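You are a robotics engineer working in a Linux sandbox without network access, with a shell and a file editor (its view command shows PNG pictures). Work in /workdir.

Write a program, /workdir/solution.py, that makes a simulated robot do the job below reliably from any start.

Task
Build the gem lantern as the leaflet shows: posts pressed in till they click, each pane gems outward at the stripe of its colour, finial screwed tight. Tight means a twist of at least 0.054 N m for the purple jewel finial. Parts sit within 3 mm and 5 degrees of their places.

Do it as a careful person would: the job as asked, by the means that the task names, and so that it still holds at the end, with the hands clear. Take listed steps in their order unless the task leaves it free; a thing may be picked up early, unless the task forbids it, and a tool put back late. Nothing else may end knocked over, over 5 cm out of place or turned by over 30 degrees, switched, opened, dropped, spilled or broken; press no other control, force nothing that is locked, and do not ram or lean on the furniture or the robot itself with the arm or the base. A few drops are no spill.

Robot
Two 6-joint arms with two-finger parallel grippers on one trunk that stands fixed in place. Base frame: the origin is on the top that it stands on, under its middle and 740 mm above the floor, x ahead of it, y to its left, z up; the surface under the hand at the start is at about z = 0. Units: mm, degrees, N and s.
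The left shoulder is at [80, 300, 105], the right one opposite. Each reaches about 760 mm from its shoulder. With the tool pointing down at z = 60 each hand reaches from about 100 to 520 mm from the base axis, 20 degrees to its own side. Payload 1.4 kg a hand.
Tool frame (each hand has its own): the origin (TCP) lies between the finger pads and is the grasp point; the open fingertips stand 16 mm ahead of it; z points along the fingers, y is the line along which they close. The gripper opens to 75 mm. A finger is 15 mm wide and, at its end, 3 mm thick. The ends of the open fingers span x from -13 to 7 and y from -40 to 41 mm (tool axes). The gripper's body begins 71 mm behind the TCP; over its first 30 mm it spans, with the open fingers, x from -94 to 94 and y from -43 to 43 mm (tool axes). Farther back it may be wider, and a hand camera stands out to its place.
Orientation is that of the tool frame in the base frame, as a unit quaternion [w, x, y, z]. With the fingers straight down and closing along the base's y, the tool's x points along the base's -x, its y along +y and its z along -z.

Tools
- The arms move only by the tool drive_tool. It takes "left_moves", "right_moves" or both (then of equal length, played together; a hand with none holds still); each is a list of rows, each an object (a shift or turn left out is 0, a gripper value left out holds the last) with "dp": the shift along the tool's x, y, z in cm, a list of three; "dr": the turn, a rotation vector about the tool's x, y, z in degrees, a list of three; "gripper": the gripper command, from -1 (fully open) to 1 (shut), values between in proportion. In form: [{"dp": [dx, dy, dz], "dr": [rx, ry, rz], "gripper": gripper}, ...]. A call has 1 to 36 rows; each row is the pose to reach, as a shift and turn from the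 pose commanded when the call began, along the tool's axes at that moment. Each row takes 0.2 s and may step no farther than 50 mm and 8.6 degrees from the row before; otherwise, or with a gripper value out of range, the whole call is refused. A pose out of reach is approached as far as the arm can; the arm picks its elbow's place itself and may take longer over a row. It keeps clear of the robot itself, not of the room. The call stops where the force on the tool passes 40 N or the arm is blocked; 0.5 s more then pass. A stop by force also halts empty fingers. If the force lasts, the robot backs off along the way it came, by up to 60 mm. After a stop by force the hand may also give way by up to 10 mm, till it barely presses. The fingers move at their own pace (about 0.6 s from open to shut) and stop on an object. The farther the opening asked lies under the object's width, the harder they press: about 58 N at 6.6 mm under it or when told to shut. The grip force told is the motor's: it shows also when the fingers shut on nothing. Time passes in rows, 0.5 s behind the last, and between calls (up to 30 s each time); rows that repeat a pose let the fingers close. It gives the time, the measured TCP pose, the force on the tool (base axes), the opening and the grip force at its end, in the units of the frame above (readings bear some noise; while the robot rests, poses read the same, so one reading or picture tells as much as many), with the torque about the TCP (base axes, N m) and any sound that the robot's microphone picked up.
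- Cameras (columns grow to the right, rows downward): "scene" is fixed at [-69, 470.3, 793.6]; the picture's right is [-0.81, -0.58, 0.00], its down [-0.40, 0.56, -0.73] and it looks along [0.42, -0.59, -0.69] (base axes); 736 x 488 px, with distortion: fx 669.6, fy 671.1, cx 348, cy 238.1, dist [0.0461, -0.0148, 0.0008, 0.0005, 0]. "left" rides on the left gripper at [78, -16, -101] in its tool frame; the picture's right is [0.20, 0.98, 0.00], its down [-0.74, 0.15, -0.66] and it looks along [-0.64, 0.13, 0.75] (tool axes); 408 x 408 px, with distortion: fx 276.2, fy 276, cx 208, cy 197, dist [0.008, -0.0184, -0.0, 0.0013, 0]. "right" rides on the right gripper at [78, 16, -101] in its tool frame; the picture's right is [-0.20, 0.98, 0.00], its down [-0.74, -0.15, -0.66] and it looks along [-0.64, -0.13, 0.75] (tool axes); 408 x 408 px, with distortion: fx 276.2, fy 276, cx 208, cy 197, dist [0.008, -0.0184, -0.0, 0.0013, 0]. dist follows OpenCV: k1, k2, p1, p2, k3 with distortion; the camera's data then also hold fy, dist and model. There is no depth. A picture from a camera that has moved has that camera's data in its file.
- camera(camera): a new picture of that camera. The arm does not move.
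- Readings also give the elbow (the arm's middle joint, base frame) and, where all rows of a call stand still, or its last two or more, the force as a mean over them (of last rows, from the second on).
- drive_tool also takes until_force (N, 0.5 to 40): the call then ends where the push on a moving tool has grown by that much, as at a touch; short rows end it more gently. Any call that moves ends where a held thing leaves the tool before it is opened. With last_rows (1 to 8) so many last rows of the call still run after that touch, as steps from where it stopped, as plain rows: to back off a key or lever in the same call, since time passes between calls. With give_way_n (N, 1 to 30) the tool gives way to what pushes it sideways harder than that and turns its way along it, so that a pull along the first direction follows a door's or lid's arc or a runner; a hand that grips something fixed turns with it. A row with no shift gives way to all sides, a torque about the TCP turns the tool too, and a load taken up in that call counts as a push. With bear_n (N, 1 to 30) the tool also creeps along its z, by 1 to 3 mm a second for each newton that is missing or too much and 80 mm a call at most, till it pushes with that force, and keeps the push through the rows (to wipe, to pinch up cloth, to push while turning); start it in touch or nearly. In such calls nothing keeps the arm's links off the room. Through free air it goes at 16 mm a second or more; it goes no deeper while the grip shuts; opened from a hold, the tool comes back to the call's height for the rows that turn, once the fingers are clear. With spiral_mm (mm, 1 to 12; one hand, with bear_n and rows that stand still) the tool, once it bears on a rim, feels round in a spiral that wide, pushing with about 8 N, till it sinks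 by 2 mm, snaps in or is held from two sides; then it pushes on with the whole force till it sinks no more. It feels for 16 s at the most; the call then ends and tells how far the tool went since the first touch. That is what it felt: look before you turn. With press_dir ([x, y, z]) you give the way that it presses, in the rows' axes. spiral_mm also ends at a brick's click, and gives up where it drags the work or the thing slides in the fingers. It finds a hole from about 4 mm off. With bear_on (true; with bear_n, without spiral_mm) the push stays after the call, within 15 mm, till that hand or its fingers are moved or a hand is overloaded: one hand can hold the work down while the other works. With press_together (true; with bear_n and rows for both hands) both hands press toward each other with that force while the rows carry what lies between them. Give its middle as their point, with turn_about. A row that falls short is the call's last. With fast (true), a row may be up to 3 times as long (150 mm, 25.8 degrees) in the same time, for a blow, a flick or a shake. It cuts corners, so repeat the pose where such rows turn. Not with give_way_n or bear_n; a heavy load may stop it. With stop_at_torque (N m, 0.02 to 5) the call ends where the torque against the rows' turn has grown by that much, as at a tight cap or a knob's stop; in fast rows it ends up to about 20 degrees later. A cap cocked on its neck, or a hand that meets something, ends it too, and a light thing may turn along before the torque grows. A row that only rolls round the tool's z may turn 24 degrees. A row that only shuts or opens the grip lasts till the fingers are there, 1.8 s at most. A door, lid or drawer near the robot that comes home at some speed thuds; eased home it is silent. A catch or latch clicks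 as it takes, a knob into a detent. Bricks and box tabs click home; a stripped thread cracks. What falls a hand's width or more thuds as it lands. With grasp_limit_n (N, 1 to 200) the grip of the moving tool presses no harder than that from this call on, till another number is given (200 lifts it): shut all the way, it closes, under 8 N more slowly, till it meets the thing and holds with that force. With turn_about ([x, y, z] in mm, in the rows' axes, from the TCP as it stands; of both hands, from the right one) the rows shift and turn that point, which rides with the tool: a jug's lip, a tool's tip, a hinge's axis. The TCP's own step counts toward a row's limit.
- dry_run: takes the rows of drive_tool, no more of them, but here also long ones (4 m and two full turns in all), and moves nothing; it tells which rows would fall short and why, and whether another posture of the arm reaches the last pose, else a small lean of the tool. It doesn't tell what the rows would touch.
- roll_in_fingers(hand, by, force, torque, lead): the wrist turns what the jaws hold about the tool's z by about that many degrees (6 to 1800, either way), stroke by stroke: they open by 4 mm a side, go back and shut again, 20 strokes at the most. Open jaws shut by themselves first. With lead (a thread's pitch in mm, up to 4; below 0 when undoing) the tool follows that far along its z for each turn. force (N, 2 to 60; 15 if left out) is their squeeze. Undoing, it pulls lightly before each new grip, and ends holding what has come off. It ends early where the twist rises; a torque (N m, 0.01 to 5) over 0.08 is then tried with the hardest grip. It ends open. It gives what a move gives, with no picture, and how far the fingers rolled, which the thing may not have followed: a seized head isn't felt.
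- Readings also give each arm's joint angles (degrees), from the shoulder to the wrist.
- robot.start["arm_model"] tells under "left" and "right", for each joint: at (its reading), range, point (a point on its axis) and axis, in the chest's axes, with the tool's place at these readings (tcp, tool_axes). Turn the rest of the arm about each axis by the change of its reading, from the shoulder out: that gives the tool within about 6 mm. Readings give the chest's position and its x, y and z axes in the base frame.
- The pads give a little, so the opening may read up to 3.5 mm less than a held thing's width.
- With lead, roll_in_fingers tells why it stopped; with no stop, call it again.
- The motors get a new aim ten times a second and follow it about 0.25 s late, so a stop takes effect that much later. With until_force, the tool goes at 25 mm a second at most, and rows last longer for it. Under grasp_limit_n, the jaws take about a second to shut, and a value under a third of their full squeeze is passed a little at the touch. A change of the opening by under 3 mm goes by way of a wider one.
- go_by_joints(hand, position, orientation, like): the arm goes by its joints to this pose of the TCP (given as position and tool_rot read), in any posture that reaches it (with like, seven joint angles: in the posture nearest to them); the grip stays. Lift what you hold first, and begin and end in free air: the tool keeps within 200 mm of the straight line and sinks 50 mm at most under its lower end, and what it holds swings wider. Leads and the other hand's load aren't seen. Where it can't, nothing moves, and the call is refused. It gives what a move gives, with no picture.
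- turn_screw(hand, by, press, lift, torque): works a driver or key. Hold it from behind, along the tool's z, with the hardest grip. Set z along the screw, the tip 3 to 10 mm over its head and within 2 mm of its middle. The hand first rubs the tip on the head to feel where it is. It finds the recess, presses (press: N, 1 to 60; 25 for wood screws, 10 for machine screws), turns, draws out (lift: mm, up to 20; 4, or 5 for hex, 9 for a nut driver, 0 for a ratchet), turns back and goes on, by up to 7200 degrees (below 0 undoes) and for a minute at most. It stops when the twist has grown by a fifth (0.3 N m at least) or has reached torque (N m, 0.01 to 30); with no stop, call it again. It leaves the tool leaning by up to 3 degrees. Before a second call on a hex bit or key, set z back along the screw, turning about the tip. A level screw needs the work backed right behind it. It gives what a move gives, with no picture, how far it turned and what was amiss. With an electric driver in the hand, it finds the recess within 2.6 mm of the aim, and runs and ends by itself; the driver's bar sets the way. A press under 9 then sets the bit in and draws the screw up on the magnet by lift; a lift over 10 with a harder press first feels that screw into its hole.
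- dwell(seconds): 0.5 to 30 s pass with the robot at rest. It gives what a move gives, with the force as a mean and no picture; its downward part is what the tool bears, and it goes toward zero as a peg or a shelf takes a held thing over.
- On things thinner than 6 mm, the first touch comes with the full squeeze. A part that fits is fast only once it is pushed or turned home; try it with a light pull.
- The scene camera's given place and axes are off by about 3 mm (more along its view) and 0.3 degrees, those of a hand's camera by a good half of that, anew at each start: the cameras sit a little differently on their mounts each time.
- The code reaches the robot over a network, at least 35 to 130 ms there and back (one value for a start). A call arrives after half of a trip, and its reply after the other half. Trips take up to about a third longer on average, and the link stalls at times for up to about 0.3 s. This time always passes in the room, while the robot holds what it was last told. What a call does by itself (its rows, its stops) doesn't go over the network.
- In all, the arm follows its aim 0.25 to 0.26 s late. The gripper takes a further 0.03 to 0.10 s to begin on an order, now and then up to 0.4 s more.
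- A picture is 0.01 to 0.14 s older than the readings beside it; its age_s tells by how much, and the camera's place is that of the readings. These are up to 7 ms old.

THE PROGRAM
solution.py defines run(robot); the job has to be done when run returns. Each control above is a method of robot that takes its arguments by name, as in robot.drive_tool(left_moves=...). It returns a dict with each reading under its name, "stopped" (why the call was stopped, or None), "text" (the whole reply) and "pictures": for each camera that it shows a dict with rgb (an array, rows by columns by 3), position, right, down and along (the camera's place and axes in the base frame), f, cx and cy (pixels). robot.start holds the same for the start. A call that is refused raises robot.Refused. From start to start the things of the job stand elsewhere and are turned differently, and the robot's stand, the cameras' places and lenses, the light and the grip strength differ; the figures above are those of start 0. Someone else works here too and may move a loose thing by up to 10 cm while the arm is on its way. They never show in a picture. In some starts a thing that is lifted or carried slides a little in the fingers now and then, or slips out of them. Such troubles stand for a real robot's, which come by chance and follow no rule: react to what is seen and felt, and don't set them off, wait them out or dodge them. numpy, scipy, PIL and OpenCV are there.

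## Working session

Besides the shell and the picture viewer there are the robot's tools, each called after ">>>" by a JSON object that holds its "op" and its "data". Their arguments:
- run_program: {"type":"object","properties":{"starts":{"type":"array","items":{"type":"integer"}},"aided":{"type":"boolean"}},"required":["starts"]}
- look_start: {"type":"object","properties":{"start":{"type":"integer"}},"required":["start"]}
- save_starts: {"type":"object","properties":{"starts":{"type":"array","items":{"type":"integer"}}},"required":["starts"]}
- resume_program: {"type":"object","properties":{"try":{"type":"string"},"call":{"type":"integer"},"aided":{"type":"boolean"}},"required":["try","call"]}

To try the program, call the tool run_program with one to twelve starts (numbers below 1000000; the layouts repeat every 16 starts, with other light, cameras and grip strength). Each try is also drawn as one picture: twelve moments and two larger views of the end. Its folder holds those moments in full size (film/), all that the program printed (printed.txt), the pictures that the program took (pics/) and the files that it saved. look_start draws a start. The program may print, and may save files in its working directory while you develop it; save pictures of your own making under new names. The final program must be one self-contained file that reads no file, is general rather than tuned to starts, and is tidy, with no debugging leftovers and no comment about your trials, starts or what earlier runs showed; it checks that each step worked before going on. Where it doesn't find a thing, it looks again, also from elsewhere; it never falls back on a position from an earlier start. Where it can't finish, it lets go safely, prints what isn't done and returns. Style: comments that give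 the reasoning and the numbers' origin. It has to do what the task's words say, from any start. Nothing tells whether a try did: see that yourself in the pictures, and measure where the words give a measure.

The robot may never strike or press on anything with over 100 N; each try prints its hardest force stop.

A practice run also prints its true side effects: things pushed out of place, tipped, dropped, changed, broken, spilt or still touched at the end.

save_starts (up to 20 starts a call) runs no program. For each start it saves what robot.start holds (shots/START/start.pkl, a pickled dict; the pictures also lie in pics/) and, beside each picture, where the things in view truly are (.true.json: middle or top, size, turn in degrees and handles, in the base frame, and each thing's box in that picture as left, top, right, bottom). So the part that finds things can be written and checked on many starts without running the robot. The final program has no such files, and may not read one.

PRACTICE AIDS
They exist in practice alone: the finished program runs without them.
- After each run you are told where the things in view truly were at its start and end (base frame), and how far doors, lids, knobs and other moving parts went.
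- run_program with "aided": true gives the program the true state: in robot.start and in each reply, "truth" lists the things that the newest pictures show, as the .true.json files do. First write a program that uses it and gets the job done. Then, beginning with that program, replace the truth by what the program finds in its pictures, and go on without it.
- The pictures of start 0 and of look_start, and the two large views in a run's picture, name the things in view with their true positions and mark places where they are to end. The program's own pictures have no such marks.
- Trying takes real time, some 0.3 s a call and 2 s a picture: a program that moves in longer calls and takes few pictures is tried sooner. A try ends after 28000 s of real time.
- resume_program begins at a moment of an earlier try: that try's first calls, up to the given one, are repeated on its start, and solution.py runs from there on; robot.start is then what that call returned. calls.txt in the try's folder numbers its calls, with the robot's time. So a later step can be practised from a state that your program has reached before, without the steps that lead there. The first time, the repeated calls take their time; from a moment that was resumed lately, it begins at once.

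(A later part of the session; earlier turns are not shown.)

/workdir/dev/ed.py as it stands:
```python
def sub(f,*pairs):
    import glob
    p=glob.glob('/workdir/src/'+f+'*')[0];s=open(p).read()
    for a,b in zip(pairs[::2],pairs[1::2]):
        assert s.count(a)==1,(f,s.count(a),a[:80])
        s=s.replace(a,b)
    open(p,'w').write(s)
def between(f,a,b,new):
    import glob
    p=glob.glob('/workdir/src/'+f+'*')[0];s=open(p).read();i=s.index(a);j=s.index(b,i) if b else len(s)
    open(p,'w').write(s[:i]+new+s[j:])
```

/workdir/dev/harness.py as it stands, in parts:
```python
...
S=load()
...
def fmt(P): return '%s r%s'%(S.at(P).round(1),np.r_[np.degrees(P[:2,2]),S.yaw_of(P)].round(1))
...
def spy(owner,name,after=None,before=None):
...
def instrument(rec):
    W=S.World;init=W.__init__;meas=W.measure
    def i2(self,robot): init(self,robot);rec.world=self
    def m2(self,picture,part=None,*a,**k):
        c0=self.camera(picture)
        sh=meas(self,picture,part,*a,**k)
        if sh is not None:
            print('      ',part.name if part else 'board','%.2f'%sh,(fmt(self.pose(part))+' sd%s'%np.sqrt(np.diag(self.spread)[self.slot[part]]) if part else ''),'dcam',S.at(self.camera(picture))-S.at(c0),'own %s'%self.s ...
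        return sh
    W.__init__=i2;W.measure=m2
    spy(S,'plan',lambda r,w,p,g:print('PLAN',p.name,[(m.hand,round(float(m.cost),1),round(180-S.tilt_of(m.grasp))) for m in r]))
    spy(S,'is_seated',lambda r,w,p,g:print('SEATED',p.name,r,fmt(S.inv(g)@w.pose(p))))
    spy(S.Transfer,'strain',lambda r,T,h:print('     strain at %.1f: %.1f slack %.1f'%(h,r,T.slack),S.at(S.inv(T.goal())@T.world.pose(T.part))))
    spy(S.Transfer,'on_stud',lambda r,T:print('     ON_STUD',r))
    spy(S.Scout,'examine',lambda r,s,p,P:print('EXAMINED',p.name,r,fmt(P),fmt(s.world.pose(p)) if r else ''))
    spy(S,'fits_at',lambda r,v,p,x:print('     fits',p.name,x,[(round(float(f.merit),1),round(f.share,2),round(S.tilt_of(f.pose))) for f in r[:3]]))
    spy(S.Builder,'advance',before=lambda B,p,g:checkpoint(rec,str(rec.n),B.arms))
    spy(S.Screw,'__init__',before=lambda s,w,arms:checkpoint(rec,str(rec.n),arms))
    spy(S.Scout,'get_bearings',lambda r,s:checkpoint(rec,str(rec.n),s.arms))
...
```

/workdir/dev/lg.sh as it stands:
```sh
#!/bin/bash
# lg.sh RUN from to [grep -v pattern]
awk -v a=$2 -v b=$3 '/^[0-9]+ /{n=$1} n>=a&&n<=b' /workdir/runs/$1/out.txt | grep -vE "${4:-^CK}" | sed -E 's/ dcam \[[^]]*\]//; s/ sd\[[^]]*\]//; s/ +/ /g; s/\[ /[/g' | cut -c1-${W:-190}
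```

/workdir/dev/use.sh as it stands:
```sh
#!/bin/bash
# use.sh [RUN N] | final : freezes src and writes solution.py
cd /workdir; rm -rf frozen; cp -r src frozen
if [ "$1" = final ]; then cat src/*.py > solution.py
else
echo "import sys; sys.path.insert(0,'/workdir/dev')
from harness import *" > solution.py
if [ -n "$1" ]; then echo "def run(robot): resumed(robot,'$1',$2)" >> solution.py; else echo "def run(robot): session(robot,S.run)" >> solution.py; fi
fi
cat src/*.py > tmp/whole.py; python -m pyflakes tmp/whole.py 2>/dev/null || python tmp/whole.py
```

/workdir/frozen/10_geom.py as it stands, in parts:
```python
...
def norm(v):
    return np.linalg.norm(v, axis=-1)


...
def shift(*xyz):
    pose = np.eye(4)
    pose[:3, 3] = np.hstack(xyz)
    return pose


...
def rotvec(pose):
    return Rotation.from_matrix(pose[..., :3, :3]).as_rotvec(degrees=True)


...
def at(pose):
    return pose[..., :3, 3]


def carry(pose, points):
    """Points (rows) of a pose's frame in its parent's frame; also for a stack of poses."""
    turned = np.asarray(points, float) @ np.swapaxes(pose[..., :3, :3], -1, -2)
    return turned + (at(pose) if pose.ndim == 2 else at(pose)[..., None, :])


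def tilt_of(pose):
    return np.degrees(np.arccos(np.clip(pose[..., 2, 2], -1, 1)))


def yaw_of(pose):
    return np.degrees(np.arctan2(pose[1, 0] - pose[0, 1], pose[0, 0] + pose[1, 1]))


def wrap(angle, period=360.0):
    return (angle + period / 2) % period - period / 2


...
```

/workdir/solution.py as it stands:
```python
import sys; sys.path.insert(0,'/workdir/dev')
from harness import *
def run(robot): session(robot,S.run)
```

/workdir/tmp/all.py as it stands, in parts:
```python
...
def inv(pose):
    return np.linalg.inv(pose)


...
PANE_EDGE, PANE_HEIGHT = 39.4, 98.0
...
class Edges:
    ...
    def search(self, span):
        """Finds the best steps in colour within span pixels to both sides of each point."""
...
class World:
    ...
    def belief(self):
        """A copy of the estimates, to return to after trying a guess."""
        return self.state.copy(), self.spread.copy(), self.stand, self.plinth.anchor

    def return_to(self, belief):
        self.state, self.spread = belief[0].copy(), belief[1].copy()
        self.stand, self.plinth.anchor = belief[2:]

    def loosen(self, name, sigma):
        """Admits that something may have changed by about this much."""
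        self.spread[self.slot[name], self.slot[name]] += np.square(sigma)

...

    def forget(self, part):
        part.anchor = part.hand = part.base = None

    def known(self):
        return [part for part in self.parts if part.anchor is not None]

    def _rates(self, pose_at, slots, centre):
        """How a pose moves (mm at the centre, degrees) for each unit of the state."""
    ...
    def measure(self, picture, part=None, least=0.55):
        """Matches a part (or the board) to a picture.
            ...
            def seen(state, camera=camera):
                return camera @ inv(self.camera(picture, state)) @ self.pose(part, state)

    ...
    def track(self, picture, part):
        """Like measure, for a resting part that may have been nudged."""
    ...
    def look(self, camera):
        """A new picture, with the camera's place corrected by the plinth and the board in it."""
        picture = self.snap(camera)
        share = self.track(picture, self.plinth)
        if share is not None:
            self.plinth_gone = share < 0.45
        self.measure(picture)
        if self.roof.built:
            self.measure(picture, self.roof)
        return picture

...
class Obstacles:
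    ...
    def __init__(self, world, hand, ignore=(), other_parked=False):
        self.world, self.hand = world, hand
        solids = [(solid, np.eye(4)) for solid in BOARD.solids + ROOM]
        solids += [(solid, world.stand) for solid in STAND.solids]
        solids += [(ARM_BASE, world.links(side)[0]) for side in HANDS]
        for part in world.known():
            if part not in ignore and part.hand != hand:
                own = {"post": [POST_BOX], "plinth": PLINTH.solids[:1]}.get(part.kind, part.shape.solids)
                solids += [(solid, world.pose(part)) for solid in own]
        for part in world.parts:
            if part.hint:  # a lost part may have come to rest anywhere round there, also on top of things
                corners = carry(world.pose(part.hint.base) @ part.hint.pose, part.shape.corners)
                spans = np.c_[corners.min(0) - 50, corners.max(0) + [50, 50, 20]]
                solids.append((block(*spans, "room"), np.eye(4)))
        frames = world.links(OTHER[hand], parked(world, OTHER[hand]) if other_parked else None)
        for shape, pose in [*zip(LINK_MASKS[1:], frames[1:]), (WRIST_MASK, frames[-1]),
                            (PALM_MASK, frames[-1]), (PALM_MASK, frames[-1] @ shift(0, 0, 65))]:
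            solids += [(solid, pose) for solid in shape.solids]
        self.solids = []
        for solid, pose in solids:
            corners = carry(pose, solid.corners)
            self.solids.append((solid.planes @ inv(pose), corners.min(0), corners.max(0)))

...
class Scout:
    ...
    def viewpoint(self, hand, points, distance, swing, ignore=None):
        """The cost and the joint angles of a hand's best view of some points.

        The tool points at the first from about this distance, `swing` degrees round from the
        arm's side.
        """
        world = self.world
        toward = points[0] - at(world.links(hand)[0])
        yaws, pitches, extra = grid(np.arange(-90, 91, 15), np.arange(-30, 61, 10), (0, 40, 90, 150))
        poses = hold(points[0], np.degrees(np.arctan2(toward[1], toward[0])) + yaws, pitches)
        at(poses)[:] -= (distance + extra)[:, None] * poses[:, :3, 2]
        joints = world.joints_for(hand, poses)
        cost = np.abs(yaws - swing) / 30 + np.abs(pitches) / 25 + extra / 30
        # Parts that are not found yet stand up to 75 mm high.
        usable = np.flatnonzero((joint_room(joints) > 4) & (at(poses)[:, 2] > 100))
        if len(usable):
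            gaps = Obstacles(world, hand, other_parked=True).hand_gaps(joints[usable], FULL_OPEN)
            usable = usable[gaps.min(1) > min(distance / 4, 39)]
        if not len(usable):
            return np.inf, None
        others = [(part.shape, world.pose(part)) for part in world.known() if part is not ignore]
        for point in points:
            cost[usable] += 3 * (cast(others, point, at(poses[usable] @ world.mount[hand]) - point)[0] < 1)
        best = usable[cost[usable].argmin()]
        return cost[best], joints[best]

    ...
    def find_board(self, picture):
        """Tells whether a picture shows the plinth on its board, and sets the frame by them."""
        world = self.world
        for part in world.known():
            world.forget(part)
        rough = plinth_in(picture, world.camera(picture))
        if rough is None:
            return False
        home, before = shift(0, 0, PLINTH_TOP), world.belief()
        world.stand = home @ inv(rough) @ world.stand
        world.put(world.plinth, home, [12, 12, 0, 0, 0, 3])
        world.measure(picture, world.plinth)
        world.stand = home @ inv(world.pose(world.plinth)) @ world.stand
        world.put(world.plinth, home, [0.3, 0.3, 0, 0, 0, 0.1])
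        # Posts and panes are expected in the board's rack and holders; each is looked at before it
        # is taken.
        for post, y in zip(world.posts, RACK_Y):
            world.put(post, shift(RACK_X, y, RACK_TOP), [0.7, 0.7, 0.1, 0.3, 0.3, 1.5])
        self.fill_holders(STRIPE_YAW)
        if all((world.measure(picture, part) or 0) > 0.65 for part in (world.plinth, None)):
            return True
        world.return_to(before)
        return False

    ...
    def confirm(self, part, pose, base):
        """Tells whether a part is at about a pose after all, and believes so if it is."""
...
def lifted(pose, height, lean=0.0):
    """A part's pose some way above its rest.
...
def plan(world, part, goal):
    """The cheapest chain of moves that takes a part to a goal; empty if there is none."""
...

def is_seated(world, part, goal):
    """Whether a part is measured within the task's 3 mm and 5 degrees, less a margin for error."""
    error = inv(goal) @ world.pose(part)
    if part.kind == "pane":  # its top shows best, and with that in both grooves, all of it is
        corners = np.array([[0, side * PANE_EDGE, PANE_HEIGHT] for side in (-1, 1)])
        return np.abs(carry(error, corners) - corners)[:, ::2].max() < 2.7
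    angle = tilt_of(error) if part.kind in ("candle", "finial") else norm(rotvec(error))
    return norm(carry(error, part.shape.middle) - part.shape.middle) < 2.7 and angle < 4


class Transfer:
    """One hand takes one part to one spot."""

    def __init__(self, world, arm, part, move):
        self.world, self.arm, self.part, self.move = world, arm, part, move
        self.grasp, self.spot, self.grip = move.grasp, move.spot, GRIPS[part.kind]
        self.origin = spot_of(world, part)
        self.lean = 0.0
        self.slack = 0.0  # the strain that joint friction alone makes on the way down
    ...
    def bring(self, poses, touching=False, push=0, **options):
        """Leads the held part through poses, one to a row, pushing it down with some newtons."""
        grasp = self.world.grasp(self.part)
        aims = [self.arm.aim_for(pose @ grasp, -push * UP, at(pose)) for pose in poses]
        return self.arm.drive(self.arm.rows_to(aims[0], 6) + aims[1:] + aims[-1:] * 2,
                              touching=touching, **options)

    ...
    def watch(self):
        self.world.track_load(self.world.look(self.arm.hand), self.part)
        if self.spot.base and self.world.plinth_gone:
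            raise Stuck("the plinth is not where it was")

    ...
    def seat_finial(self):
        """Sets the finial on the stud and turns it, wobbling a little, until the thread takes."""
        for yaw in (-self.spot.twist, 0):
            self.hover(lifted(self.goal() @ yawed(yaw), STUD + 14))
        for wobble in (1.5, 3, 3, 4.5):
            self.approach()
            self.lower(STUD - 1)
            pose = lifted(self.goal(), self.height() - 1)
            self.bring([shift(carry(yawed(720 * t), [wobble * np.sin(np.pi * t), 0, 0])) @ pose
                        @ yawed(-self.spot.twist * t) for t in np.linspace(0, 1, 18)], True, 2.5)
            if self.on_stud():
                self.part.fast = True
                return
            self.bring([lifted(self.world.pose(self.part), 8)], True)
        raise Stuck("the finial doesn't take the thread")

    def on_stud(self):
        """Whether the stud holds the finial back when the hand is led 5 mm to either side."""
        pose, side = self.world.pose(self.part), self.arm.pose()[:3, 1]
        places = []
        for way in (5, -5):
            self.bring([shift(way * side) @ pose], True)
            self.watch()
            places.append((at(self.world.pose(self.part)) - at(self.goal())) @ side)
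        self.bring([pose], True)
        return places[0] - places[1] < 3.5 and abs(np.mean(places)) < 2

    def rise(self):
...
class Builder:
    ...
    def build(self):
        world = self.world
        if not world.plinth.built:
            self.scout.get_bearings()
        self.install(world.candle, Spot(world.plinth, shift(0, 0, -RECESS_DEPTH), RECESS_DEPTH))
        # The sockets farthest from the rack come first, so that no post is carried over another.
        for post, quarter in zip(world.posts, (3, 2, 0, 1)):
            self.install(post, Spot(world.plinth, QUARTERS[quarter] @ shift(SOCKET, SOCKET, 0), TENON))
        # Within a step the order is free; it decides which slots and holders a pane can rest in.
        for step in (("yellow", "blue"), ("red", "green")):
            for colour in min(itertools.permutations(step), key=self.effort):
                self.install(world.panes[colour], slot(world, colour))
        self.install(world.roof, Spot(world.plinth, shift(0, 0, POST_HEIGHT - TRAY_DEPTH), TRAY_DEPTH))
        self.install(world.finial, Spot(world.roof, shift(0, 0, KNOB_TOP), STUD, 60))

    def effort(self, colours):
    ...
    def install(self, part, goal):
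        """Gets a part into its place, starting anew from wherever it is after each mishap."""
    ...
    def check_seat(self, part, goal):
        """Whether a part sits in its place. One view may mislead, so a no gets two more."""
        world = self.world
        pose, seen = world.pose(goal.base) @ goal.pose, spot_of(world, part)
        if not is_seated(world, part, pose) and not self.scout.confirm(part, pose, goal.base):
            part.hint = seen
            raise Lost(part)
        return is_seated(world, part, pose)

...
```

```bash
cd /workdir/dev; cat > t51.py <<'E'
import glob,re,sys
n=0;seen=set()
for d in sorted(glob.glob('/workdir/runs/0*')):
    try: L=open(d+'/out.txt').read().split('\n')
    except: continue
    if any('TEST' in l for l in L) or not L[0].startswith((' ','1 ')): continue
    if sum(l.startswith('PLAN') for l in L)>=1: seen.add(d.split('start')[-1]);n+=1
    part=None;k=0
    for i,l in enumerate(L):
        if l.startswith('PLAN'): part=l.split('[')[0][5:];k+=1
        if 'held thing left' in l: print(d.split('/')[-1],part,l.split()[0],l.split()[2],re.search(r'row \d+',l).group(),[x.strip()[5:] for x in L[i+1:i+3] if 'TRUE' in x])
print(n,len(seen))
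E
python t51.py; sed -n 85,163p ../src/20_shapes.py
```

```text
018_start11 roof  305 hover>travel>follow row 8 ['black lantern roof [ 193. -254.   38.] 166.0 5']
025_start70 post 2  102 seat_post>hover>travel>follow row 13 []
027_start100 finial  343 seat_finial>hover>travel>follow row 11 ['purple jewel finial [ -26. -280.   25.] 175.0 0']
027_start99 post 3  205 put_back>hover>travel>follow row 13 []
028_start48 roof  324 hover>travel>follow row 8 ['black lantern roof [ -72. -233.   40.] -38.0 0']
035_start291 yellow pane  280 seat_pane>hover>travel>follow row 11 ['yellow gem pane [ 30. 210.  11.] -67.0 90']
64 59
RACK_X, RACK_Y = -50.0, (165.0, 215.0, 265.0, 315.0)
HOLDER_X, HOLDER_Y = 95.3, (310.0, 190.0, -190.0, -310.0)
HOLDERS = [shift(HOLDER_X, y, BOARD_TOP) @ yawed(180) @ about(1, 1.5) for y in HOLDER_Y]


def board_shape():
    """The board with the posts' rack and the two slotted blocks of each pane's holder."""
    solids = [block(BOARD_X, BOARD_Y, (0, BOARD_TOP), "wood"),
              block((RACK_X - 16, RACK_X + 16), (145.5, 334.5), (BOARD_TOP, RACK_TOP), "brown")]
    for y, side in itertools.product(HOLDER_Y, (-1, 1)):
        solids.append(block((HOLDER_X - 11.7, HOLDER_X + 11.7), (y + 30.5 * side, y + 44.5 * side),
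                            (BOARD_TOP, HOLDER_TOP), "brown"))
    return Shape(solids)


def plinth_shape():
    """Origin at the middle of the top. Stripes and sockets are drawn as thin layers."""
    solids = [block((-66, 66), (-66, 66), (BOARD_TOP - PLINTH_TOP, 0), "black")]
    for colour, yaw in STRIPE_YAW.items():
        solids.append(block((50.2, 63.7), (-30.1, 30.1), (-1, 0.1), colour, yawed(yaw)))
        solids.append(block((39.5, 50.5), (39.5, 50.5), (-1, 0.1), "hole", yawed(yaw)))
    return Shape(solids)


def post_shape():
    """Origin at the shoulder. Four ribs form the grooves, which open into funnels at the top."""
    rib = [(x, y, z) for *span, z in ((2.2, 9, 0), (2.2, 9, 95.2), (4.1, 7.85, POST_HEIGHT))
           for x in span for y in span]
    return Shape([Solid(carry(quarter, rib), "black") for quarter in QUARTERS]
                 + [lathe(4, [(4.6, 0), (4.6, POST_HEIGHT)], "black"),
                    lathe(4, [(4.9, -TENON), (4.9, 0)], "black")])


def pane_shape(colour):
    """Origin at the middle of the lower edge; the gems face +x."""
    return Shape([block((-1.5, 1.5), (-PANE_EDGE, PANE_EDGE), (0, PANE_HEIGHT), "white"),
                  block((1.4, 1.7), (-30, 30), (2.3, 95), colour + " gems")])


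BOARD = board_shape()
PLINTH = plinth_shape()
POST = post_shape()
CANDLE = Shape([lathe(24, [(19, 0), (19, 36)], "white"),
                lathe(12, [(2, 37), (4, 42), (4, 46), (0.8, 57)], "brass")])
# The roof's underside is a tray whose chamfered rim leads it onto the posts from 3 mm off.
TRAY_DEPTH, KNOB_TOP, STUD, THREAD, THREAD_PITCH = 8.0, 54.0, 8.0, 6.0, 1.0
ROOF = Shape([lathe(4, [(60, 0), (60, 11.1), (16, 34)], "black"),
              lathe(4, [(14, 34), (14, KNOB_TOP)], "black"),
              lathe(8, [(3, KNOB_TOP), (3, KNOB_TOP + STUD - 1), (2, KNOB_TOP + STUD)], "steel")])
FINIAL = Shape([lathe(8, [(8.5, 9), (12, 14), (12, 24.3), (5.3, 32)], "purple"),
                lathe(16, [(8.5, 0), (8.5, 9)], "brass")])
# An A3 card that leans back by 27 degrees; origin at the middle of its lower edge.
LEAFLET = Shape([block((0, 3), (-211, 211), (-2, 297), "white", about(1, 27.0))])


def finger_corners(side):
    """A finger with its pad at y = 0: a wedge that widens and thickens toward the hand."""
    sections = ((16, -7, 3), (-14, -32, 7), (-52, -66, 23), (-71, -94, 23))
    return np.array([(x, side * y, z) for z, back, thick in sections
                     for x in (back, 7) for y in (0, thick)], float)


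def padded(corners, margin):
    return Solid([corner + margin * step for corner in np.asarray(corners, float)
                  for step in np.vstack([np.eye(3), -np.eye(3)])], "robot")


def box_corners(x, y, z):
    return np.array(list(itertools.product(x, y, z)), float)


# What the robot hides in a picture, with a margin for how well its place is known.
FINGER_MASK = {side: Shape([padded(finger_corners(side)[:12], 3)]) for side in (-1, 1)}
PALM_MASK = Shape([padded(box_corners((-94, 7), (-62, 62), (-100, -55)), 4)])
WRIST_MASK = Shape([padded(box_corners((-80, -10), (-35, 35), (-200, -100)), 10),
                    padded(box_corners((-15, 105), (-30, 30), (-130, -92)), 10)])
LINK_MASKS = [Shape([padded(box_corners((-50, 50), (-45, 45), z), 15)])
              for z in ((-105, 30), (-20, UPPER_ARM + 20), (-30, FOREARM + 20), (-30, 100))]
# In the base frame: the pole between the arms with its foot, and the plates under the arms.
```

```bash
cd /workdir/dev; n=$(grep -n "PLAN blue" ../runs/035_start234/out.txt | cut -d: -f1 | sed -n 2p); grep "PLAN blue" ../runs/035_start234/out.txt; sed -n "$n,\$p" ../runs/035_start234/out.txt | grep -vE '^CK|board 0|board 1|plinth|own \[|settle' | sed -E 's/ dcam \[[^]]*\]//; s/ sd\[[^]]*\]//; s/ +/ /g; s/\[ /[/g; s/ tz.*//' | cut -c1-130 | sed -n 1,62p
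```

```text
PLAN blue pane [('left', 0.9, 5), ('right', 3.1, 35)]
PLAN blue pane [('left', 1.0, 5), ('right', 4.1, 35)]
PLAN blue pane [('left', 0.9, 5), ('right', 3.1, 35)]
PLAN blue pane [('right', 3.1, 35)]
PLAN blue pane [('right', 2.6, 20)]
PLAN blue pane [('left', 1.0, 5), ('right', 4.1, 35)]
PLAN yellow pane [('right', 1.5, 20)]
 roof 0.88 [-108.4 -174.9 8.5] r[-4.6 0.8 16.4] 
 roof 0.88 [-108.3 -175.1 8.4] r[-4.5 0.7 16.5] 
 finial 0.86 [-20.5 -493.9 14.9] r[7.9 56.7 77.3] 
 finial 0.88 [-21.6 -493.7 15. ] r[11.5 56.1 73. ] 
PLAN yellow pane [('right', 1.5, 20)]
178 R pick>travel>follow 18 t316 [403.4 -21.7 132.3] F [-2.4 -1.9 -1.3]
179 PIC right pick>sight>look
 yellow pane 0.79 [96.1 190.1 9. ] r[-1.9 0. 179.9] 
 yellow pane 0.79 [96.2 189.3 9.3] r[-1.9 0.2 179.8] 
180 R pick>line 3 t318 [402.4 -20.3 130.1] F [2.8 1.7 1.2]
181 R pick>line 9 until_force=12 t321 [402.7 -20.6 88.2] F [0.8 0.7 0.7]
182 PIC right pick>sight>look
 yellow pane 0.73 [96. 190.1 9. ] r[-1.8 0. 179.9] 
 yellow pane 0.48 [96.1 190. 9. ] r[-1.9 0. 179.9] 
184 R pick>grip 6 grasp_limit_n=200 t324 [401.1 -20.4 89.7] F [0.3 0.5 1.2]
185 R lift>bring 11 t327 [402.8 -19.7 125.3] F [-2. -1.3 -1.5]
 TRUE yellow gem pane [95. 191. 94.] -90.0 2
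186 R seat_pane>hover>travel>follow 18 t331 [310.2 -163.6 222. ] F [-0.1 0.2 -0.4]
 TRUE yellow gem pane [1. 45. 193.] -179.0 0
187 PIC right seat_pane>hover>watch>look
188 PIC scene seat_pane>hover>look
 TRUE yellow gem pane [-3. 44. 189.] 179.0 6
191 R seat_pane>thread_pane>through>bring 6 t336 [302.8 -162.5 209.6] F [1.1 0.2 0.8]
 TRUE yellow gem pane [-3. 45. 181.] 180.0 6
 strain at 99.6: 0.8 slack 0.1 [0. -2. 100.1]
192 R seat_pane>thread_pane>through>bring 14 t339 [307.7 -162.5 201.9] F [0.5 0.5 0.8]
 TRUE yellow gem pane [-1. 46. 173.] 179.0 1
 strain at 90.0: 1.4 slack 0.1 [0. 0.2 91.2]
193 R seat_pane>thread_pane>lower>line 6 t341 [308.7 -162.1 195.9] F [0.7 1.1 1.1]
 TRUE yellow gem pane [0. 46. 167.] 179.0 0
 strain at 84.0: 1.5 slack 0.1 [0.2 -0.5 85.1]
194 PIC right seat_pane>slide_pane>watch>look
195 R seat_pane>slide_pane>bring 18 until_force=10 t346 [308.9 -162. 116.1] F [0.1 0.9 0.7]
 TRUE yellow gem pane [0. 46. 87.] 180.0 0
196 R seat_pane>land>lower>line 4 t348 [308.5 -161.3 113.6] F [0. -0. 0.1]
 TRUE yellow gem pane [0. 46. 84.] 180.0 0
 strain at 2.0: 1.0 slack 0.1 [0.8 -0.6 2.9]
197 R seat_pane>land>lower>line 4 t349 [308.6 -161.7 111.6] F [0.8 1.1 0.1]
 TRUE yellow gem pane [0. 46. 82.] 180.0 0
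 strain at 0.0: 1.0 slack 0.1 [0.3 -0.7 1. ]
198 R seat_pane>land>lower>line 4 t350 [308.5 -161.1 111. ] F [1.6 0.9 5.8]
 strain at -2.0: 4.3 slack 0.1 [1. -0.6 0.3]
199 R release>grip 3 t352 [308.2 -161.6 109.2] F [1. 0.5 1.4]
200 R release>line 9 t354 [309.2 -161.3 153. ] F [-1. -1. -1.1]
201 PIC right release>sight>look
 yellow pane 0.75 [0.4 45.9 33.9] r[-0.2 0.2 90.1] 
 yellow pane 0.73 [1.1 46.2 34.5] r[-0.8 -0. 90.1] 
SEATED yellow pane True [0.7 -0.1 0.9] r[0.2 0.2 -0.1]
SEATED yellow pane True [0.7 -0.1 0.9] r[0.2 0.2 -0.1]
 roof 0.89 [-108.4 -174.9 8.4] r[-4.6 0.7 16.4] 
 roof 0.89 [-108.4 -175. 8.3] r[-4.6 0.7 16.4] 
 finial 0.89 [-20.6 -493.8 14.9] r[8.1 56.7 77. ] 
 finial 0.93 [-22.1 -493.6 15.1] r[12.7 55.9 71.7] 
PLAN blue pane [('left', 0.9, 5), ('right', 3.1, 35)]
203 R park>travel>follow 16 t361 [223.1 -393.2 323.8] F [0.1 -0.5 0. ]
204 L pick>travel>follow 23 t366 [401.9 95.1 137.2] F [-0. 0. 0.1]
205 PIC left pick>sight>look
 blue pane 0.79 [95.1 309.3 9. ] r[-1.4 -0. 179.5] 
 blue pane 0.85 [98. 305.8 9.5] r[-2.9 1.7 -179.7] 
206 L pick>line 3 t368 [401.8 93.8 138.1] F [-1.9 1.7 -1.5]
```

```bash
cd /workdir/dev; n=$(grep -n "PLAN blue" ../runs/035_start234/out.txt | cut -d: -f1 | sed -n 4p); sed -n "$n,\$p" ../runs/035_start234/out.txt | grep -vE '^CK|board 0|board 1|plinth|settle' | awk '/own \[/{if(o++)next} !/own \[/{o=0} 1' | sed -E 's/ dcam \[[^]]*\]//; s/ sd\[[^]]*\]//; s/ +/ /g; s/\[ /[/g; s/ tz.* w/ w/; s/seat_pane>//' | cut -c1-130 | sed -n 1,75p
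```

```text
PLAN blue pane [('right', 3.1, 35)]
231 L park>travel>follow 20 t417 [221.6 392.6 322.4] F [0.1 0.4 0.9] w 16.5 g0 
232 R pick>travel>follow 27 t423 [406.3 106.8 132.8] F [-0.2 -0.5 -0.3] w 16.3 g0 
233 PIC right pick>sight>look
 blue pane 0.97 [95.6 310.7 10. ] r[0.1 -0.2 0.3] 
234 R pick>line 3 t424 [404.7 110.6 135.6] F [-1.6 -1.6 -0.3] w 16.3 g0 
235 R pick>line 11 until_force=12 t428 [404.8 108.7 78.8] F [2.4 2.1 0.8] w 16.3 g0 
236 PIC right pick>sight>look
 blue pane 0.94 [95.5 310.8 9.6] r[0.2 -0.1 0.3] 
238 R pick>grip 6 grasp_limit_n=200 t431 [405.7 109.8 81.3] F [1.2 1. 1.3] w 3.5 g60 
239 R lift>bring 11 t434 [406.3 109.3 115.4] F [-1.2 -1.4 -0.6] w 3.5 g59 
 TRUE blue gem pane [96. 311. 92.] 91.0 0
240 R hover>travel>follow 17 t438 [347.1 -197.6 209.6] F [1.7 0.1 0.9] w 3.5 g58 
 TRUE blue gem pane [39. -1. 190.] 91.0 6
241 PIC right hover>watch>look
 blue pane 0.82 [44.3 0.2 142.2] r[-6. 0.2 0.3] own [-0.3 0.7 0.4 -0.1 0.3 -0.2]
242 PIC scene hover>look
 TRUE blue gem pane [41. 3. 189.] 89.0 9
245 R thread_pane>through>bring 6 t443 [348.7 -192.5 197.9] F [1.6 -0.4 0.6] w 3.5 g59 
 TRUE blue gem pane [41. 2. 180.] 90.0 8
 strain at 99.6: -0.2 slack 0.0 [-0.6 -2.2 99.2]
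246 R thread_pane>through>bring 14 t446 [348.6 -194.7 194.8] F [-1.5 0.3 10.1] w 3.5 g59 
 TRUE blue gem pane [41. 2. 178.] 90.0 8
 strain at 90.0: 7.7 slack 0.0 [-0.1 2.8 94.3]
247 R rise>bring 9 t448 [349.3 -196.4 207.8] F [-1.1 0.3 -1.5] w 3.5 g59 
 TRUE blue gem pane [41. -1. 190.] 90.0 8
248 PIC right watch>look
 blue pane 0.66 [46.5 2. 140.9] r[-6.4 -0.1 0.3] own [-0.1 0.8 0.5 -0. 0.5 -0.3]
 TRUE blue gem pane [42. 0. 188.] 89.0 10
 TRUE blue gem pane [42. 2. 187.] 89.0 10
251 R thread_pane>through>bring 6 t453 [348.6 -191.6 195.7] F [1.7 -0. 1.1] w 3.5 g59 
 TRUE blue gem pane [41. 2. 179.] 89.0 10
 strain at 99.6: 0.2 slack 0.2 [-1.3 -2.1 99.4]
252 R thread_pane>through>bring 14 t456 [349.6 -192.5 192.8] F [-0.3 0.4 10.5] w 3.5 g59 
 TRUE blue gem pane [41. 3. 177.] 89.0 10
 strain at 90.0: 7.9 slack 0.2 [0.1 4.5 94.4]
253 R rise>bring 9 t459 [350.3 -195.1 207.2] F [-1.9 0.2 -1.8] w 3.5 g59 
 TRUE blue gem pane [42. -1. 191.] 89.0 10
254 PIC right watch>look
 blue pane 0.52 [46.7 2.4 142.4] r[-6.3 -0.3 -0.2] own [-1.2 0.9 -2.2 -0.1 3.8 -0.3]
 TRUE blue gem pane [42. 1. 189.] 89.0 9
257 R thread_pane>through>bring 6 t463 [350.6 -191.6 197. ] F [1.4 -0.2 0.6] w 3.5 g59 
 TRUE blue gem pane [43. 2. 180.] 89.0 9
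 strain at 99.7: -0.3 slack 0.0 [0. -0.7 99.2]
258 R thread_pane>through>bring 14 t467 [351. -193. 194.6] F [-0.5 -0.7 10. ] w 3.5 g59 
 TRUE blue gem pane [42. 1. 178.] 89.0 8
 strain at 90.1: 8.1 slack 0.0 [0.7 5.7 94.9]
259 R rise>bring 9 t469 [350.9 -196. 207.9] F [-1.6 0.6 -1.5] w 3.5 g59 
 TRUE blue gem pane [42. -1. 191.] 90.0 8
260 PIC right watch>look
 blue pane 0.77 [47.3 1.1 142. ] r[-6.3 1. 0.2] own [-2.4 0.9 -0.7 -0. 12.8 -0.6]
 TRUE blue gem pane [40. -2. 188.] 89.0 9
264 R thread_pane>through>bring 6 t475 [349.7 -193.5 197.1] F [1.7 -0.6 1.1] w 3.5 g59 
 TRUE blue gem pane [41. 1. 181.] 89.0 9
 strain at 99.5: 0.6 slack 0.0 [-1.1 -2.6 99.7]
265 R thread_pane>through>bring 14 t478 [350.3 -193.6 195.7] F [-0.9 -0.3 9.2] w 3.5 g59 
 TRUE blue gem pane [41. 1. 179.] 89.0 8
 strain at 89.9: 9.4 slack 0.0 [-0.1 5.6 96.3]
266 R rise>bring 8 t480 [351. -195.9 208.8] F [-1.8 0.9 -1.3] w 3.5 g59 
 TRUE blue gem pane [41. 0. 192.] 89.0 7
267 PIC right watch>look
 blue pane 0.81 [46.5 0.9 143.6] r[-6.3 1.3 -0.2] own [-3.5 0.9 -1.8 -0.1 18.5 -0.6]
 TRUE blue gem pane [45. -1. 187.] 89.0 10
271 R thread_pane>through>bring 6 t486 [353.2 -193. 195.9] F [1.7 -0.5 0.6] w 3.5 g59 
 TRUE blue gem pane [44. 1. 179.] 89.0 9
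 strain at 99.8: 0.8 slack 0.2 [1.7 -3. 100.4]
272 R thread_pane>through>bring 14 t489 [353.6 -192.5 194.2] F [-1.2 -0.7 9.7] w 3.5 g59 
 strain at 90.2: 9.4 slack 0.2 [2.4 5.9 96.4]
273 R rise>bring 9 t492 [352.3 -195.2 206.4] F [-0.6 0.4 -1. ] w 3.5 g58 
 TRUE blue gem pane [42. -1. 190.] 89.0 9
274 PIC right watch>look
 blue pane 0.65 [48.6 2. 141.4] r[-7. 0.1 0.2] own [-3.9 0.9 -2.4 0. 20.7 -0.6]
 TRUE blue gem pane [40. 0. 187.] 89.0 8
277 R thread_pane>through>bring 6 t496 [349.3 -191.6 195. ] F [1.8 -1. 0.7] w 3.5 g59 
 TRUE blue gem pane [40. 2. 178.] 89.0 8
```

```bash
cd /workdir/dev; cat > t52.py <<'E'
import glob,re,sys,collections
C=collections.defaultdict(list)
for g in sys.argv[1:]:
  for d in sorted(glob.glob('/workdir/runs/'+g)):
    try: L=open(d+'/out.txt').read().split('\n')
    except: continue
    cur=None
    for l in L:
        if l.startswith('PLAN'): plan=l
        if re.match(r'\d+ [LR] lift>bring',l):
            m=eval(plan[plan.index('['):]);nm=plan.split('[')[0][5:].strip();nm='post' if 'post' in nm else nm
            cur=[0,d.split('/')[-1][:3]+'_'+d.split('start')[-1]];C[nm,m[0][0][0],'via' if len(m)>1 else ''].append(cur)
        if cur and re.match(r'\d+ [LR] (seat_pane>rise>bring)',l): cur[0]+=1
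        if cur and re.match(r'\d+ PIC \w+ (seat_post>)?enter>approach>watch',l): cur[0]+=1 if len(cur)>2 else 0;cur.append(1)
for k,v in sorted(C.items()): print(k,len(v),[(c[1],c[0]) for c in v if c[0]])
E
python t52.py '02[3-9]*' '035*'; W=130 ./lg.sh 035_start203 42 49 '^CK|board 0|board 1|plinth'; grep -E "EXAMINED candle|nowhere" ../runs/035_start126/out.txt | cut -c1-150
```

```text
('blue pane', 'l', '') 23 [('024_54', 2), ('025_69', 5), ('028_61', 2), ('029_116', 2), ('029_124', 3)]
('blue pane', 'l', 'via') 31 [('023_32', 2), ('027_105', 1), ('028_107', 4), ('029_112', 2), ('029_113', 5)]
('blue pane', 'r', '') 31 [('029_113', 1), ('029_114', 1), ('035_234', 7)]
('candle', 'l', '') 12 [('025_68', 10), ('027_100', 5), ('029_116', 3), ('035_244', 5)]
('candle', 'l', 'via') 1 []
('candle', 'r', '') 59 [('024_53', 1), ('028_107', 5)]
('finial', 'l', '') 8 []
('finial', 'r', '') 46 []
('finial', 'r', 'via') 7 []
('green pane', 'l', '') 9 []
('green pane', 'r', '') 43 [('024_51', 1), ('024_61', 3)]
('green pane', 'r', 'via') 1 [('025_69', 2)]
('post', 'l', '') 115 [('026_85', 5), ('026_87', 8), ('027_99', 5), ('028_61', 1), ('029_117', 1), ('035_244', 1), ('035_245', 1)]
('post', 'l', 'via') 5 []
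('post', 'r', '') 129 [('026_87', 10)]
('post', 'r', 'via') 5 []
('red pane', 'r', '') 52 [('024_58', 2), ('029_112', 1)]
('roof', 'l', '') 12 []
('roof', 'r', '') 46 []
('yellow pane', 'l', '') 23 [('026_84', 1)]
('yellow pane', 'l', 'via') 10 [('028_61', 1), ('035_237', 3)]
('yellow pane', 'r', '') 29 []
42 R check_loose_parts>find>sightings>sweep>park>travel>follow 21 t96 [110.4 -481.2 324.7] F [-0.2 0.1 -1.4] tz 0.02 w 75.2 g0 
43 L check_loose_parts>find>sightings>sweep>park>travel>follow 21 t101 [107.7 481.7 323.3] F [0.5 0. -0.2] tz 0.00 w 75.2 g0 
44 PIC scene check_loose_parts>find>sightings>sweep
 fits candle [-130.3 -327. 25. ] [(10.7, 0.9, 88), (9.5, 0.77, 91), (9.0, 0.78, 91)]
 fits candle [-223.3 -342. 25. ] [(0.0, 0, 89), (-1.7, 0.38, 131), (-2.5, 0.33, 90)]
 fits candle [313.7 -555. 25. ] [(-1.6, 0.42, 133), (-1.6, 0.43, 129), (-2.6, 0.46, 132)]
 fits candle [-292.3 -360. 25. ] [(-4.1, 0.0, 90), (-4.2, 0.07, 90), (-6.5, 0.0, 91)]
 fits candle [-298.3 399. 25. ] [(3.0, 0.45, 90), (2.8, 0.57, 131), (2.0, 0.6, 91)]
 fits candle [307.7 -186. 25. ] [(2.2, 0.78, 1), (2.0, 0.89, 88), (1.4, 0.72, 93)]
45 L check_loose_parts>find>examine>close_ups>look_at>park>travel>follow 12 t106 [223.8 395.7 323.9] F [-0.3 0.5 -0.3] tz 0.02 w 7
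46 R check_loose_parts>find>examine>close_ups>look_at>follow 15 t110 [159.9 -538.8 115. ] F [-0.2 -0.3 0.8] tz 0.02 w 75.2 g0 
 TRUE battery candle [-139. -243. 19.] -103.0 90
47 PIC right check_loose_parts>find>examine>close_ups>look_at>look
 TRUE battery candle [-139. -236. 19.] -103.0 90
 fits candle [-130.7 -327.1 19.3] [(-19.5, 0.15, 91), (-23.7, 0.05, 132), (-24.2, 0.04, 127)]
48 R check_loose_parts>find>examine>close_ups>look_at>follow 18 t115 [164. -537.3 116.5] F [-1. 0.9 -0.7] tz -0.04 w 75.2 g0 
49 PIC right check_loose_parts>find>examine>close_ups>look_at>look
 fits candle [-130.7 -327.1 19.3] [(-18.7, 0.13, 136), (-19.2, 0.07, 131), (-19.7, 0.05, 131)]
EXAMINED candle False [256.2 459.1  19.3] r[ 50.5 -27.  -29.1] 
EXAMINED candle False [205.6 456.3  19. ] r[56.9 -6.6 -8.5] 
! The candle is nowhere to be seen
EXAMINED candle True [-220.7   -4.2   -0.9] r[-0.3 -0.5  0.1] [-220.3   -3.    -0.6] r[ 1.8 -0.1  0.8]
```

```bash
cd /workdir/dev; cat > tr.sh <<'E'
#!/bin/bash
# tr.sh RUN 'pattern' k lines : log from the k-th match on
n=$(grep -n "$2" ../runs/$1/out.txt | cut -d: -f1 | sed -n $3p)
sed -n "$n,\$p" ../runs/$1/out.txt | grep -vE "^CK|board 0|board 1|${5:-  plinth|settle}" | awk '/own \[/{if(o++)next} !/own \[/{o=0} 1' | sed -E 's/ dcam \[[^]]*\]//; s/ sd\[[^]]*\]//; s/ +/ /g; s/\[ /[/g; s/ tz [^ ]* w/ w/; s/seat_pane>//; s/ t[0-9]+ / /' | cut -c1-130 | sed -n $4p
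E
chmod +x tr.sh; ./tr.sh 035_start244 'PLAN candle' 1 1,52
```

```text
PLAN candle [('left', 0.7, 0)]
75 R park>travel>follow 18 [241. -350.2 322.9] F [0.1 0.4 -1. ] w 75.0 g0 
76 L pick>travel>follow 32 [327.7 -34.9 103.8] F [-1. 2.1 -0.4] w 54.1 g0 
77 PIC left pick>sight>look
 candle 0.84 [23.9 -115.3 9.3] r[0.2 -0.6 7.2] 
 candle 0.84 [23.9 -115.3 9.3] r[0.2 -0.6 7.2] 
78 L pick>line 3 [325.8 -37.9 104.5] F [-1.2 2.3 -0.8] w 54.1 g0 
79 L pick>line 11 until_force=12 [323.9 -37.4 49.5] F [0.5 -0.3 0.5] w 54.1 g0 
80 PIC left pick>sight>look
 candle 0.72 [23.9 -115.3 9.2] r[-0. -0.6 7.5] 
 candle 0.71 [24. -115.4 9.2] r[-0.2 -0.5 7.8] 
83 L pick>grip 6 grasp_limit_n=30 [325.4 -38.4 50.4] F [0.7 -1.1 0.6] w 36.5 g32 
84 L lift>bring 10 [325.9 -37.4 76.6] F [0.2 -0.5 -1.3] w 36.5 g32 
 TRUE battery candle [24. -115. 64.] -102.0 0
85 L hover>travel>follow 10 [304.2 80.3 89.4] F [1. -2. 0.2] w 36.5 g32 
 TRUE battery candle [1. 1. 78.] -95.0 0
86 PIC left hover>watch>look
 candle 0.70 [1.3 1. 51.2] r[0.1 0. 14.3] own [-0.2 0. -0.3 -0.2 -0.3 -0. ]
87 PIC scene hover>look
88 L enter>approach>line 5 [305.1 79.3 79.5] F [-0.1 0.2 0.1] w 36.5 g32 
 TRUE battery candle [2. 0. 68.] -94.0 0
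89 PIC left enter>approach>watch>look
 candle 0.75 [2.6 0.1 41.3] r[0.2 -0.1 15. ] own [-0.2 0. -0.3 -0.2 -0.3 -0. ]
 TRUE battery candle [2. 1. 63.] -94.0 0
91 L enter>lower>line 6 [304.4 79.7 71.6] F [-1.5 -0.8 10.3] w 36.5 g32 
 TRUE battery candle [2. 0. 61.] -94.0 1
 strain at 4.5: 7.4 slack 0.1 [0.6 0.5 8.5]
92 L enter>approach>line 5 [305. 78.9 77.6] F [-0.1 0.4 -0.9] w 36.5 g32 
 TRUE battery candle [2. 0. 66.] -94.0 1
93 PIC left enter>approach>watch>look
 candle 0.68 [3. 0.4 39.2] r[-0.6 -0.4 15. ] own [-0.2 -0. -0.4 -0.1 -0.4 -0.1]
 TRUE battery candle [1. 1. 61.] -94.0 0
 TRUE battery candle [2. 0. 63.] -94.0 0
98 L enter>lower>line 6 [305. 79.5 71.6] F [-1.9 -0.6 10.3] w 36.5 g32 
 TRUE battery candle [2. 0. 61.] -94.0 1
 strain at 4.5: 7.4 slack 0.0 [0.8 0.2 8.5]
99 L enter>approach>line 5 [306.6 81.6 77.4] F [0.2 -0.9 -0.7] w 36.5 g32 
 TRUE battery candle [3. 2. 66.] -94.0 0
100 PIC left enter>approach>watch>look
 candle 0.72 [3.6 2.5 38.8] r[-0.2 -0.2 15.1] own [-0.2 0. -0.4 -0.2 -0.4 -0.1]
 TRUE battery candle [2. 4. 63.] -94.0 0
 TRUE battery candle [3. 1. 62.] -94.0 0
105 L enter>lower>line 6 [306. 81.5 71.8] F [-1.1 -0.5 7.8] w 36.5 g32 
 strain at 4.5: 6.7 slack 0.0 [2. 1.7 8.6]
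106 L enter>approach>line 5 [304.7 78.5 78.5] F [0.6 -0.1 -0.5] w 36.5 g32 
 TRUE battery candle [3. 1. 67.] -94.0 1
107 PIC left enter>approach>watch>look
 candle 0.72 [3.3 1. 40.5] r[-0.5 -0.6 14.7] own [-0.1 -0.1 -0.5 -0.1 -0.3 -0.1]
 TRUE battery candle [-1. -3. 63.] -94.0 0
 TRUE battery candle [1. -2. 62.] -94.0 0
111 L enter>lower>line 6 [303.3 76.7 71.7] F [-0.6 -1.1 10.5] w 36.5 g32 
 strain at 4.5: 7.8 slack 0.0 [-1.5 -1.7 8.8]
```

```bash
cd /workdir; python - <<'E'
import sys; sys.path.insert(0,'dev')
from ed import *
sub('40','''        if self.roof.built:
            self.measure(picture, self.roof)''','''        if self.roof.built:
            self.track(picture, self.roof)''',
'''    def forget(self, part):
        part.anchor = part.hand = part.base = None
''','''    def forget(self, part):
        """Gives up the belief about a part and about whatever stands on it."""
        part.anchor = part.hand = part.base = None
        for other in self.parts:
            if other.base is part:
                self.forget(other)
''')
sub('50','''            if part not in ignore and part.hand != hand:''','''            if part not in ignore and (part.base or part).hand != hand:''')
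sub('85','''        return np.abs(carry(error, corners) - corners)[:, ::2].max() < 2.7
    angle = tilt_of(error) if part.kind in ("candle", "finial") else norm(rotvec(error))
    return norm(carry(error, part.shape.middle) - part.shape.middle) < 2.7 and angle < 4
''','''        return (np.abs(carry(error, corners) - corners) < [2.7, 9, 2.7]).all()
    askew = 0 if part.kind in ("candle", "finial") else wrap(4 * yaw_of(error)) / 4  # four ways fit
    return (norm(carry(error, part.shape.middle) - part.shape.middle) < 2.7
            and np.hypot(tilt_of(error), askew) < 4)
''','''            if self.on_stud():
                self.part.fast = True
                return
            self.bring([lifted(self.world.pose(self.part), 8)], True)
''','''            if self.on_stud() or not self.lift_off():
                self.part.fast = True
                return
''','''np.linspace(0, 1, 18)], True, 2.5)''','''np.linspace(0, 1, 18)], True, 4)''',
'''            self.bring([shift(way * side) @ pose], True)
            self.watch()
            places.append((at(self.world.pose(self.part)) - at(self.goal())) @ side)
        self.bring([pose], True)
        return places[0] - places[1] < 3.5 and abs(np.mean(places)) < 2
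''','''            self.bring([shift(way * side) @ pose], True, 1.5)
            self.watch()
            places.append((at(self.world.pose(self.part)) - at(self.goal())) @ side)
        self.bring([pose], True, 4)
        return places[0] - places[1] < 3.5 and abs(np.mean(places)) < 2

    def lift_off(self):
        """Tells whether the finial comes off the stud. If the roof comes along, both go back down."""
        world = self.world
        pose, height = world.pose(self.part), self.height()
        self.bring([lifted(pose, TRAY_DEPTH - 2)], True)
        before = world.belief()
        world.loosen(world.roof, [2, 2, 5, 1, 1, 1])
        world.look(self.arm.hand)
        if self.height() - height > (at(world.pose(self.part)) - at(pose))[2] / 2:
            return True
        world.return_to(before)
        self.bring([pose], True, 4)
        return False
''')
sub('95','''        self.install(world.roof, Spot(world.plinth, shift(0, 0, POST_HEIGHT - TRAY_DEPTH), TRAY_DEPTH))
        self.install(world.finial, Spot(world.roof, shift(0, 0, KNOB_TOP), STUD, 60))
''','''        on_posts = Spot(world.plinth, shift(0, 0, POST_HEIGHT - TRAY_DEPTH), TRAY_DEPTH)
        self.install(world.roof, on_posts)
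        self.install(world.finial, Spot(world.roof, shift(0, 0, KNOB_TOP), STUD, 60))
        world.roof.built = False  # it lies loose, so screwing may have shifted it
        self.install(world.roof, on_posts)
''','''        world = self.world
        if not (part.fast and part.base):
''','''        world = self.world
        near = norm(at(world.pose(part)) - at(world.pose(goal.base) @ goal.pose)) < 10
        if near and part.kind not in ("post", "finial") and self.check_seat(part, goal):
            return True
        if not (part.fast and part.base):
''','''                return False
            goal = moves[0].spot
''','''                return False
''')
E
grep -n "def wrap" -A3 src/10_geom.py; ls runs/035_start237/ck runs/035_start244/ck | tr '\n' ' '; grep -n "^CK" runs/035_start237/out.txt | sed -n 12,16p
```

```text
78:def wrap(angle, period=360.0):
79-    return (angle + period / 2) % period - period / 2
80-
81-
runs/035_start237/ck: 103.pkl 134.pkl 160.pkl 184.pkl 210.pkl 257.pkl 283.pkl 30.pkl 311.pkl 337.pkl 364.pkl 389.pkl 447.pkl 518.pkl 527.pkl 536.pkl 545.pkl 554.pkl 563.pkl 572.pkl 581.pkl 590.pkl 599.pkl 608.pkl 617.pkl 626.pkl 78.pkl  runs/035_start244/ck: 131.pkl 155.pkl 191.pkl 218.pkl 241.pkl 269.pkl 294.pkl 30.pkl 321.pkl 350.pkl 375.pkl 403.pkl 74.pkl 995:CK 364
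1066:CK 389
1267:CK 447
1415:CK 518
1416:CK 518
```

```bash
cd /workdir; python - <<'E'
import sys; sys.path.insert(0,'dev')
from ed import *
between('85','def is_seated','class Transfer','''def misfit(world, part, spot):
    """How far a part is measured off a spot; 1 is the task's 3 mm or 5 degrees, less a margin for error."""
    error = inv(world.pose(spot.base) @ spot.pose) @ world.pose(part)
    if part.kind == "pane":  # its top shows best, and with that in both grooves, all of it is
        corners = np.array([[0, side * PANE_EDGE, PANE_HEIGHT] for side in (-1, 1)])
        return (np.abs(carry(error, corners) - corners) / [2.7, 9, 2.7]).max()
    askew = 0 if part.kind in ("candle", "finial") else wrap(yaw_of(error), 90)
    return max(norm(carry(error, part.shape.middle) - part.shape.middle) / 2.7,
               np.hypot(tilt_of(error), askew) / 4)


''')
sub('95','''        near = norm(at(world.pose(part)) - at(world.pose(goal.base) @ goal.pose)) < 10
        if near and part.kind not in ("post", "finial") and self.check_seat(part, goal):
''','''        if part.kind not in ("post", "finial") and misfit(world, part, goal) < 3 and self.check_seat(part, goal):
''','''        if not is_seated(world, part, pose) and not self.scout.confirm(part, pose, goal.base):''','''        if misfit(world, part, goal) > 1 and not self.scout.confirm(part, pose, goal.base):''',
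'''        return is_seated(world, part, pose)''','''        return misfit(world, part, goal) <= 1''')
sub('95','''        if part.kind not in ("post", "finial") and misfit(world, part, goal) < 3 and self.check_seat(part, goal):
''','''        lies_loose = part.kind not in ("post", "finial")
        if lies_loose and misfit(world, part, goal) < 3 and self.check_seat(part, goal):
''')
s=open('dev/harness.py').read()
s=s.replace("spy(S,'is_seated',lambda r,w,p,g:print('SEATED',p.name,r,fmt(S.inv(g)@w.pose(p))))","spy(S,'misfit',lambda r,w,p,g:r<3 and print('SEATED',p.name,r<=1,round(r,2),fmt(S.inv(w.pose(g.base)@g.pose)@w.pose(p))))\n    spy(S.Transfer,'lift_off',lambda r,T:print('     LIFT_OFF',r))")
open('dev/harness.py','w').write(s)
E
grep -n "is_seated" src/*.py dev/*.py; grep -c "world.pose(.*\.base) @ .*\.pose" src/*.py; dev/use.sh 035_start237 389
```

```text
dev/e31.py:167:        return is_seated(world, part, pose) or (self.scout.confirm(part, pose, goal.base)
dev/e31.py:168:                                                and is_seated(world, part, pose))
dev/e40.py:111:        if not is_seated(world, part, pose) and not self.scout.confirm(part, pose, goal.base):
dev/e40.py:114:        return is_seated(world, part, pose)
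src/00_head.py:0
src/10_geom.py:0
src/20_shapes.py:0
src/30_vision.py:0
src/40_world.py:0
src/50_room.py:1
src/60_arm.py:0
src/70_find.py:0
src/75_scout.py:1
src/80_plan.py:2
src/85_handle.py:5
src/90_screw.py:0
src/95_run.py:1
```

>>> {"op": "resume_program", "data": {"try": "035_start237", "call": 389, "aided": true}}

```text
start 237: the program ran to its end; ended at 1140 s after 119 calls; force stops 0; side effects: none; picture: runs/036_start237/film.png
truly, at the start (base frame, mm): battery candle middle [234.0, -187.0, 38.0], turned 142.0 degrees; blue gem pane middle [403.0, 255.0, 58.0], turned -90.0 degrees; yellow gem pane middle [403.0, 135.0, 58.0], turned -90.0 degrees; green gem pane middle [403.0, -245.0, 58.0], turned -90.0 degrees; red gem pane middle [403.0, -365.0, 58.0], turned -90.0 degrees; black lantern roof middle [239.0, -346.0, 40.0], turned 17.0 degrees; grooved corner post middle [260.0, 260.0, 70.0], turned -90.0 degrees; grooved corner post middle [260.0, 210.0, 70.0], turned -90.0 degrees; grooved corner post middle [260.0, 160.0, 70.0], turned -90.0 degrees; grooved corner post middle [260.0, 110.0, 70.0], turned -90.0 degrees; purple jewel finial middle [303.0, -501.0, 16.0], turned 171.0 degrees; white washing basket middle [415.0, 490.0, 30.0], turned -90.0 degrees; pink t-shirt middle [314.0, 485.0, 36.0], its own corners (two of the hem, then the upper outer ends) [[307.0, 549.0, 5.0], [294.0, 517.0, 6.0], [333.0, 407.0, 5.0], [282.0, 563.0, 6.0]], the middle of its top edge [346.0, 544.0, 37.0], 20% lying open; yellow t-shirt middle [558.0, 485.0, 36.0], its own corners (two of the hem, then the upper outer ends) [[551.0, 549.0, 5.0], [538.0, 517.0, 6.0], [577.0, 407.0, 5.0], [526.0, 563.0, 6.0]], the middle of its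 top edge [590.0, 544.0, 37.0], 20% lying open; black lantern plinth middle [310.0, -55.0, 21.0], turned -90.0 degrees; lantern project board middle [345.0, -55.0, 16.0], turned -90.0 degrees
truly, at the end (base frame, mm): blue gem pane middle [355.0, -57.0, 82.0], turned 90.0 degrees; yellow gem pane middle [310.0, -11.0, 82.0], turned 179.0 degrees; red gem pane middle [263.0, -56.0, 82.0], turned -91.0 degrees; black lantern roof middle [309.0, -57.0, 156.0], turned 179.0 degrees; grooved corner post middle [264.0, -12.0, 77.0], turned 180.0 degrees; grooved corner post middle [354.0, -12.0, 77.0], turned -92.0 degrees; grooved corner post middle [264.0, -102.0, 77.0], turned 179.0 degrees; purple jewel finial middle [309.0, -57.0, 195.0], turned -128.0 degrees; pink t-shirt middle [314.0, 485.0, 36.0], its own corners (two of the hem, then the upper outer ends) [[307.0, 549.0, 5.0], [294.0, 517.0, 6.0], [333.0, 407.0, 5.0], [282.0, 563.0, 6.0]], the middle of its top edge [346.0, 544.0, 37.0], 20% lying open; white washing basket middle [415.0, 490.0, 30.0], turned -90.0 degrees; black lantern plinth middle [309.0, -57.0, 21.0], turned -90.0 degrees
506 The finial bears a twist of 0.18 N m
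508 Done: the lantern is built
calls 508 real 740 cpu 32
```

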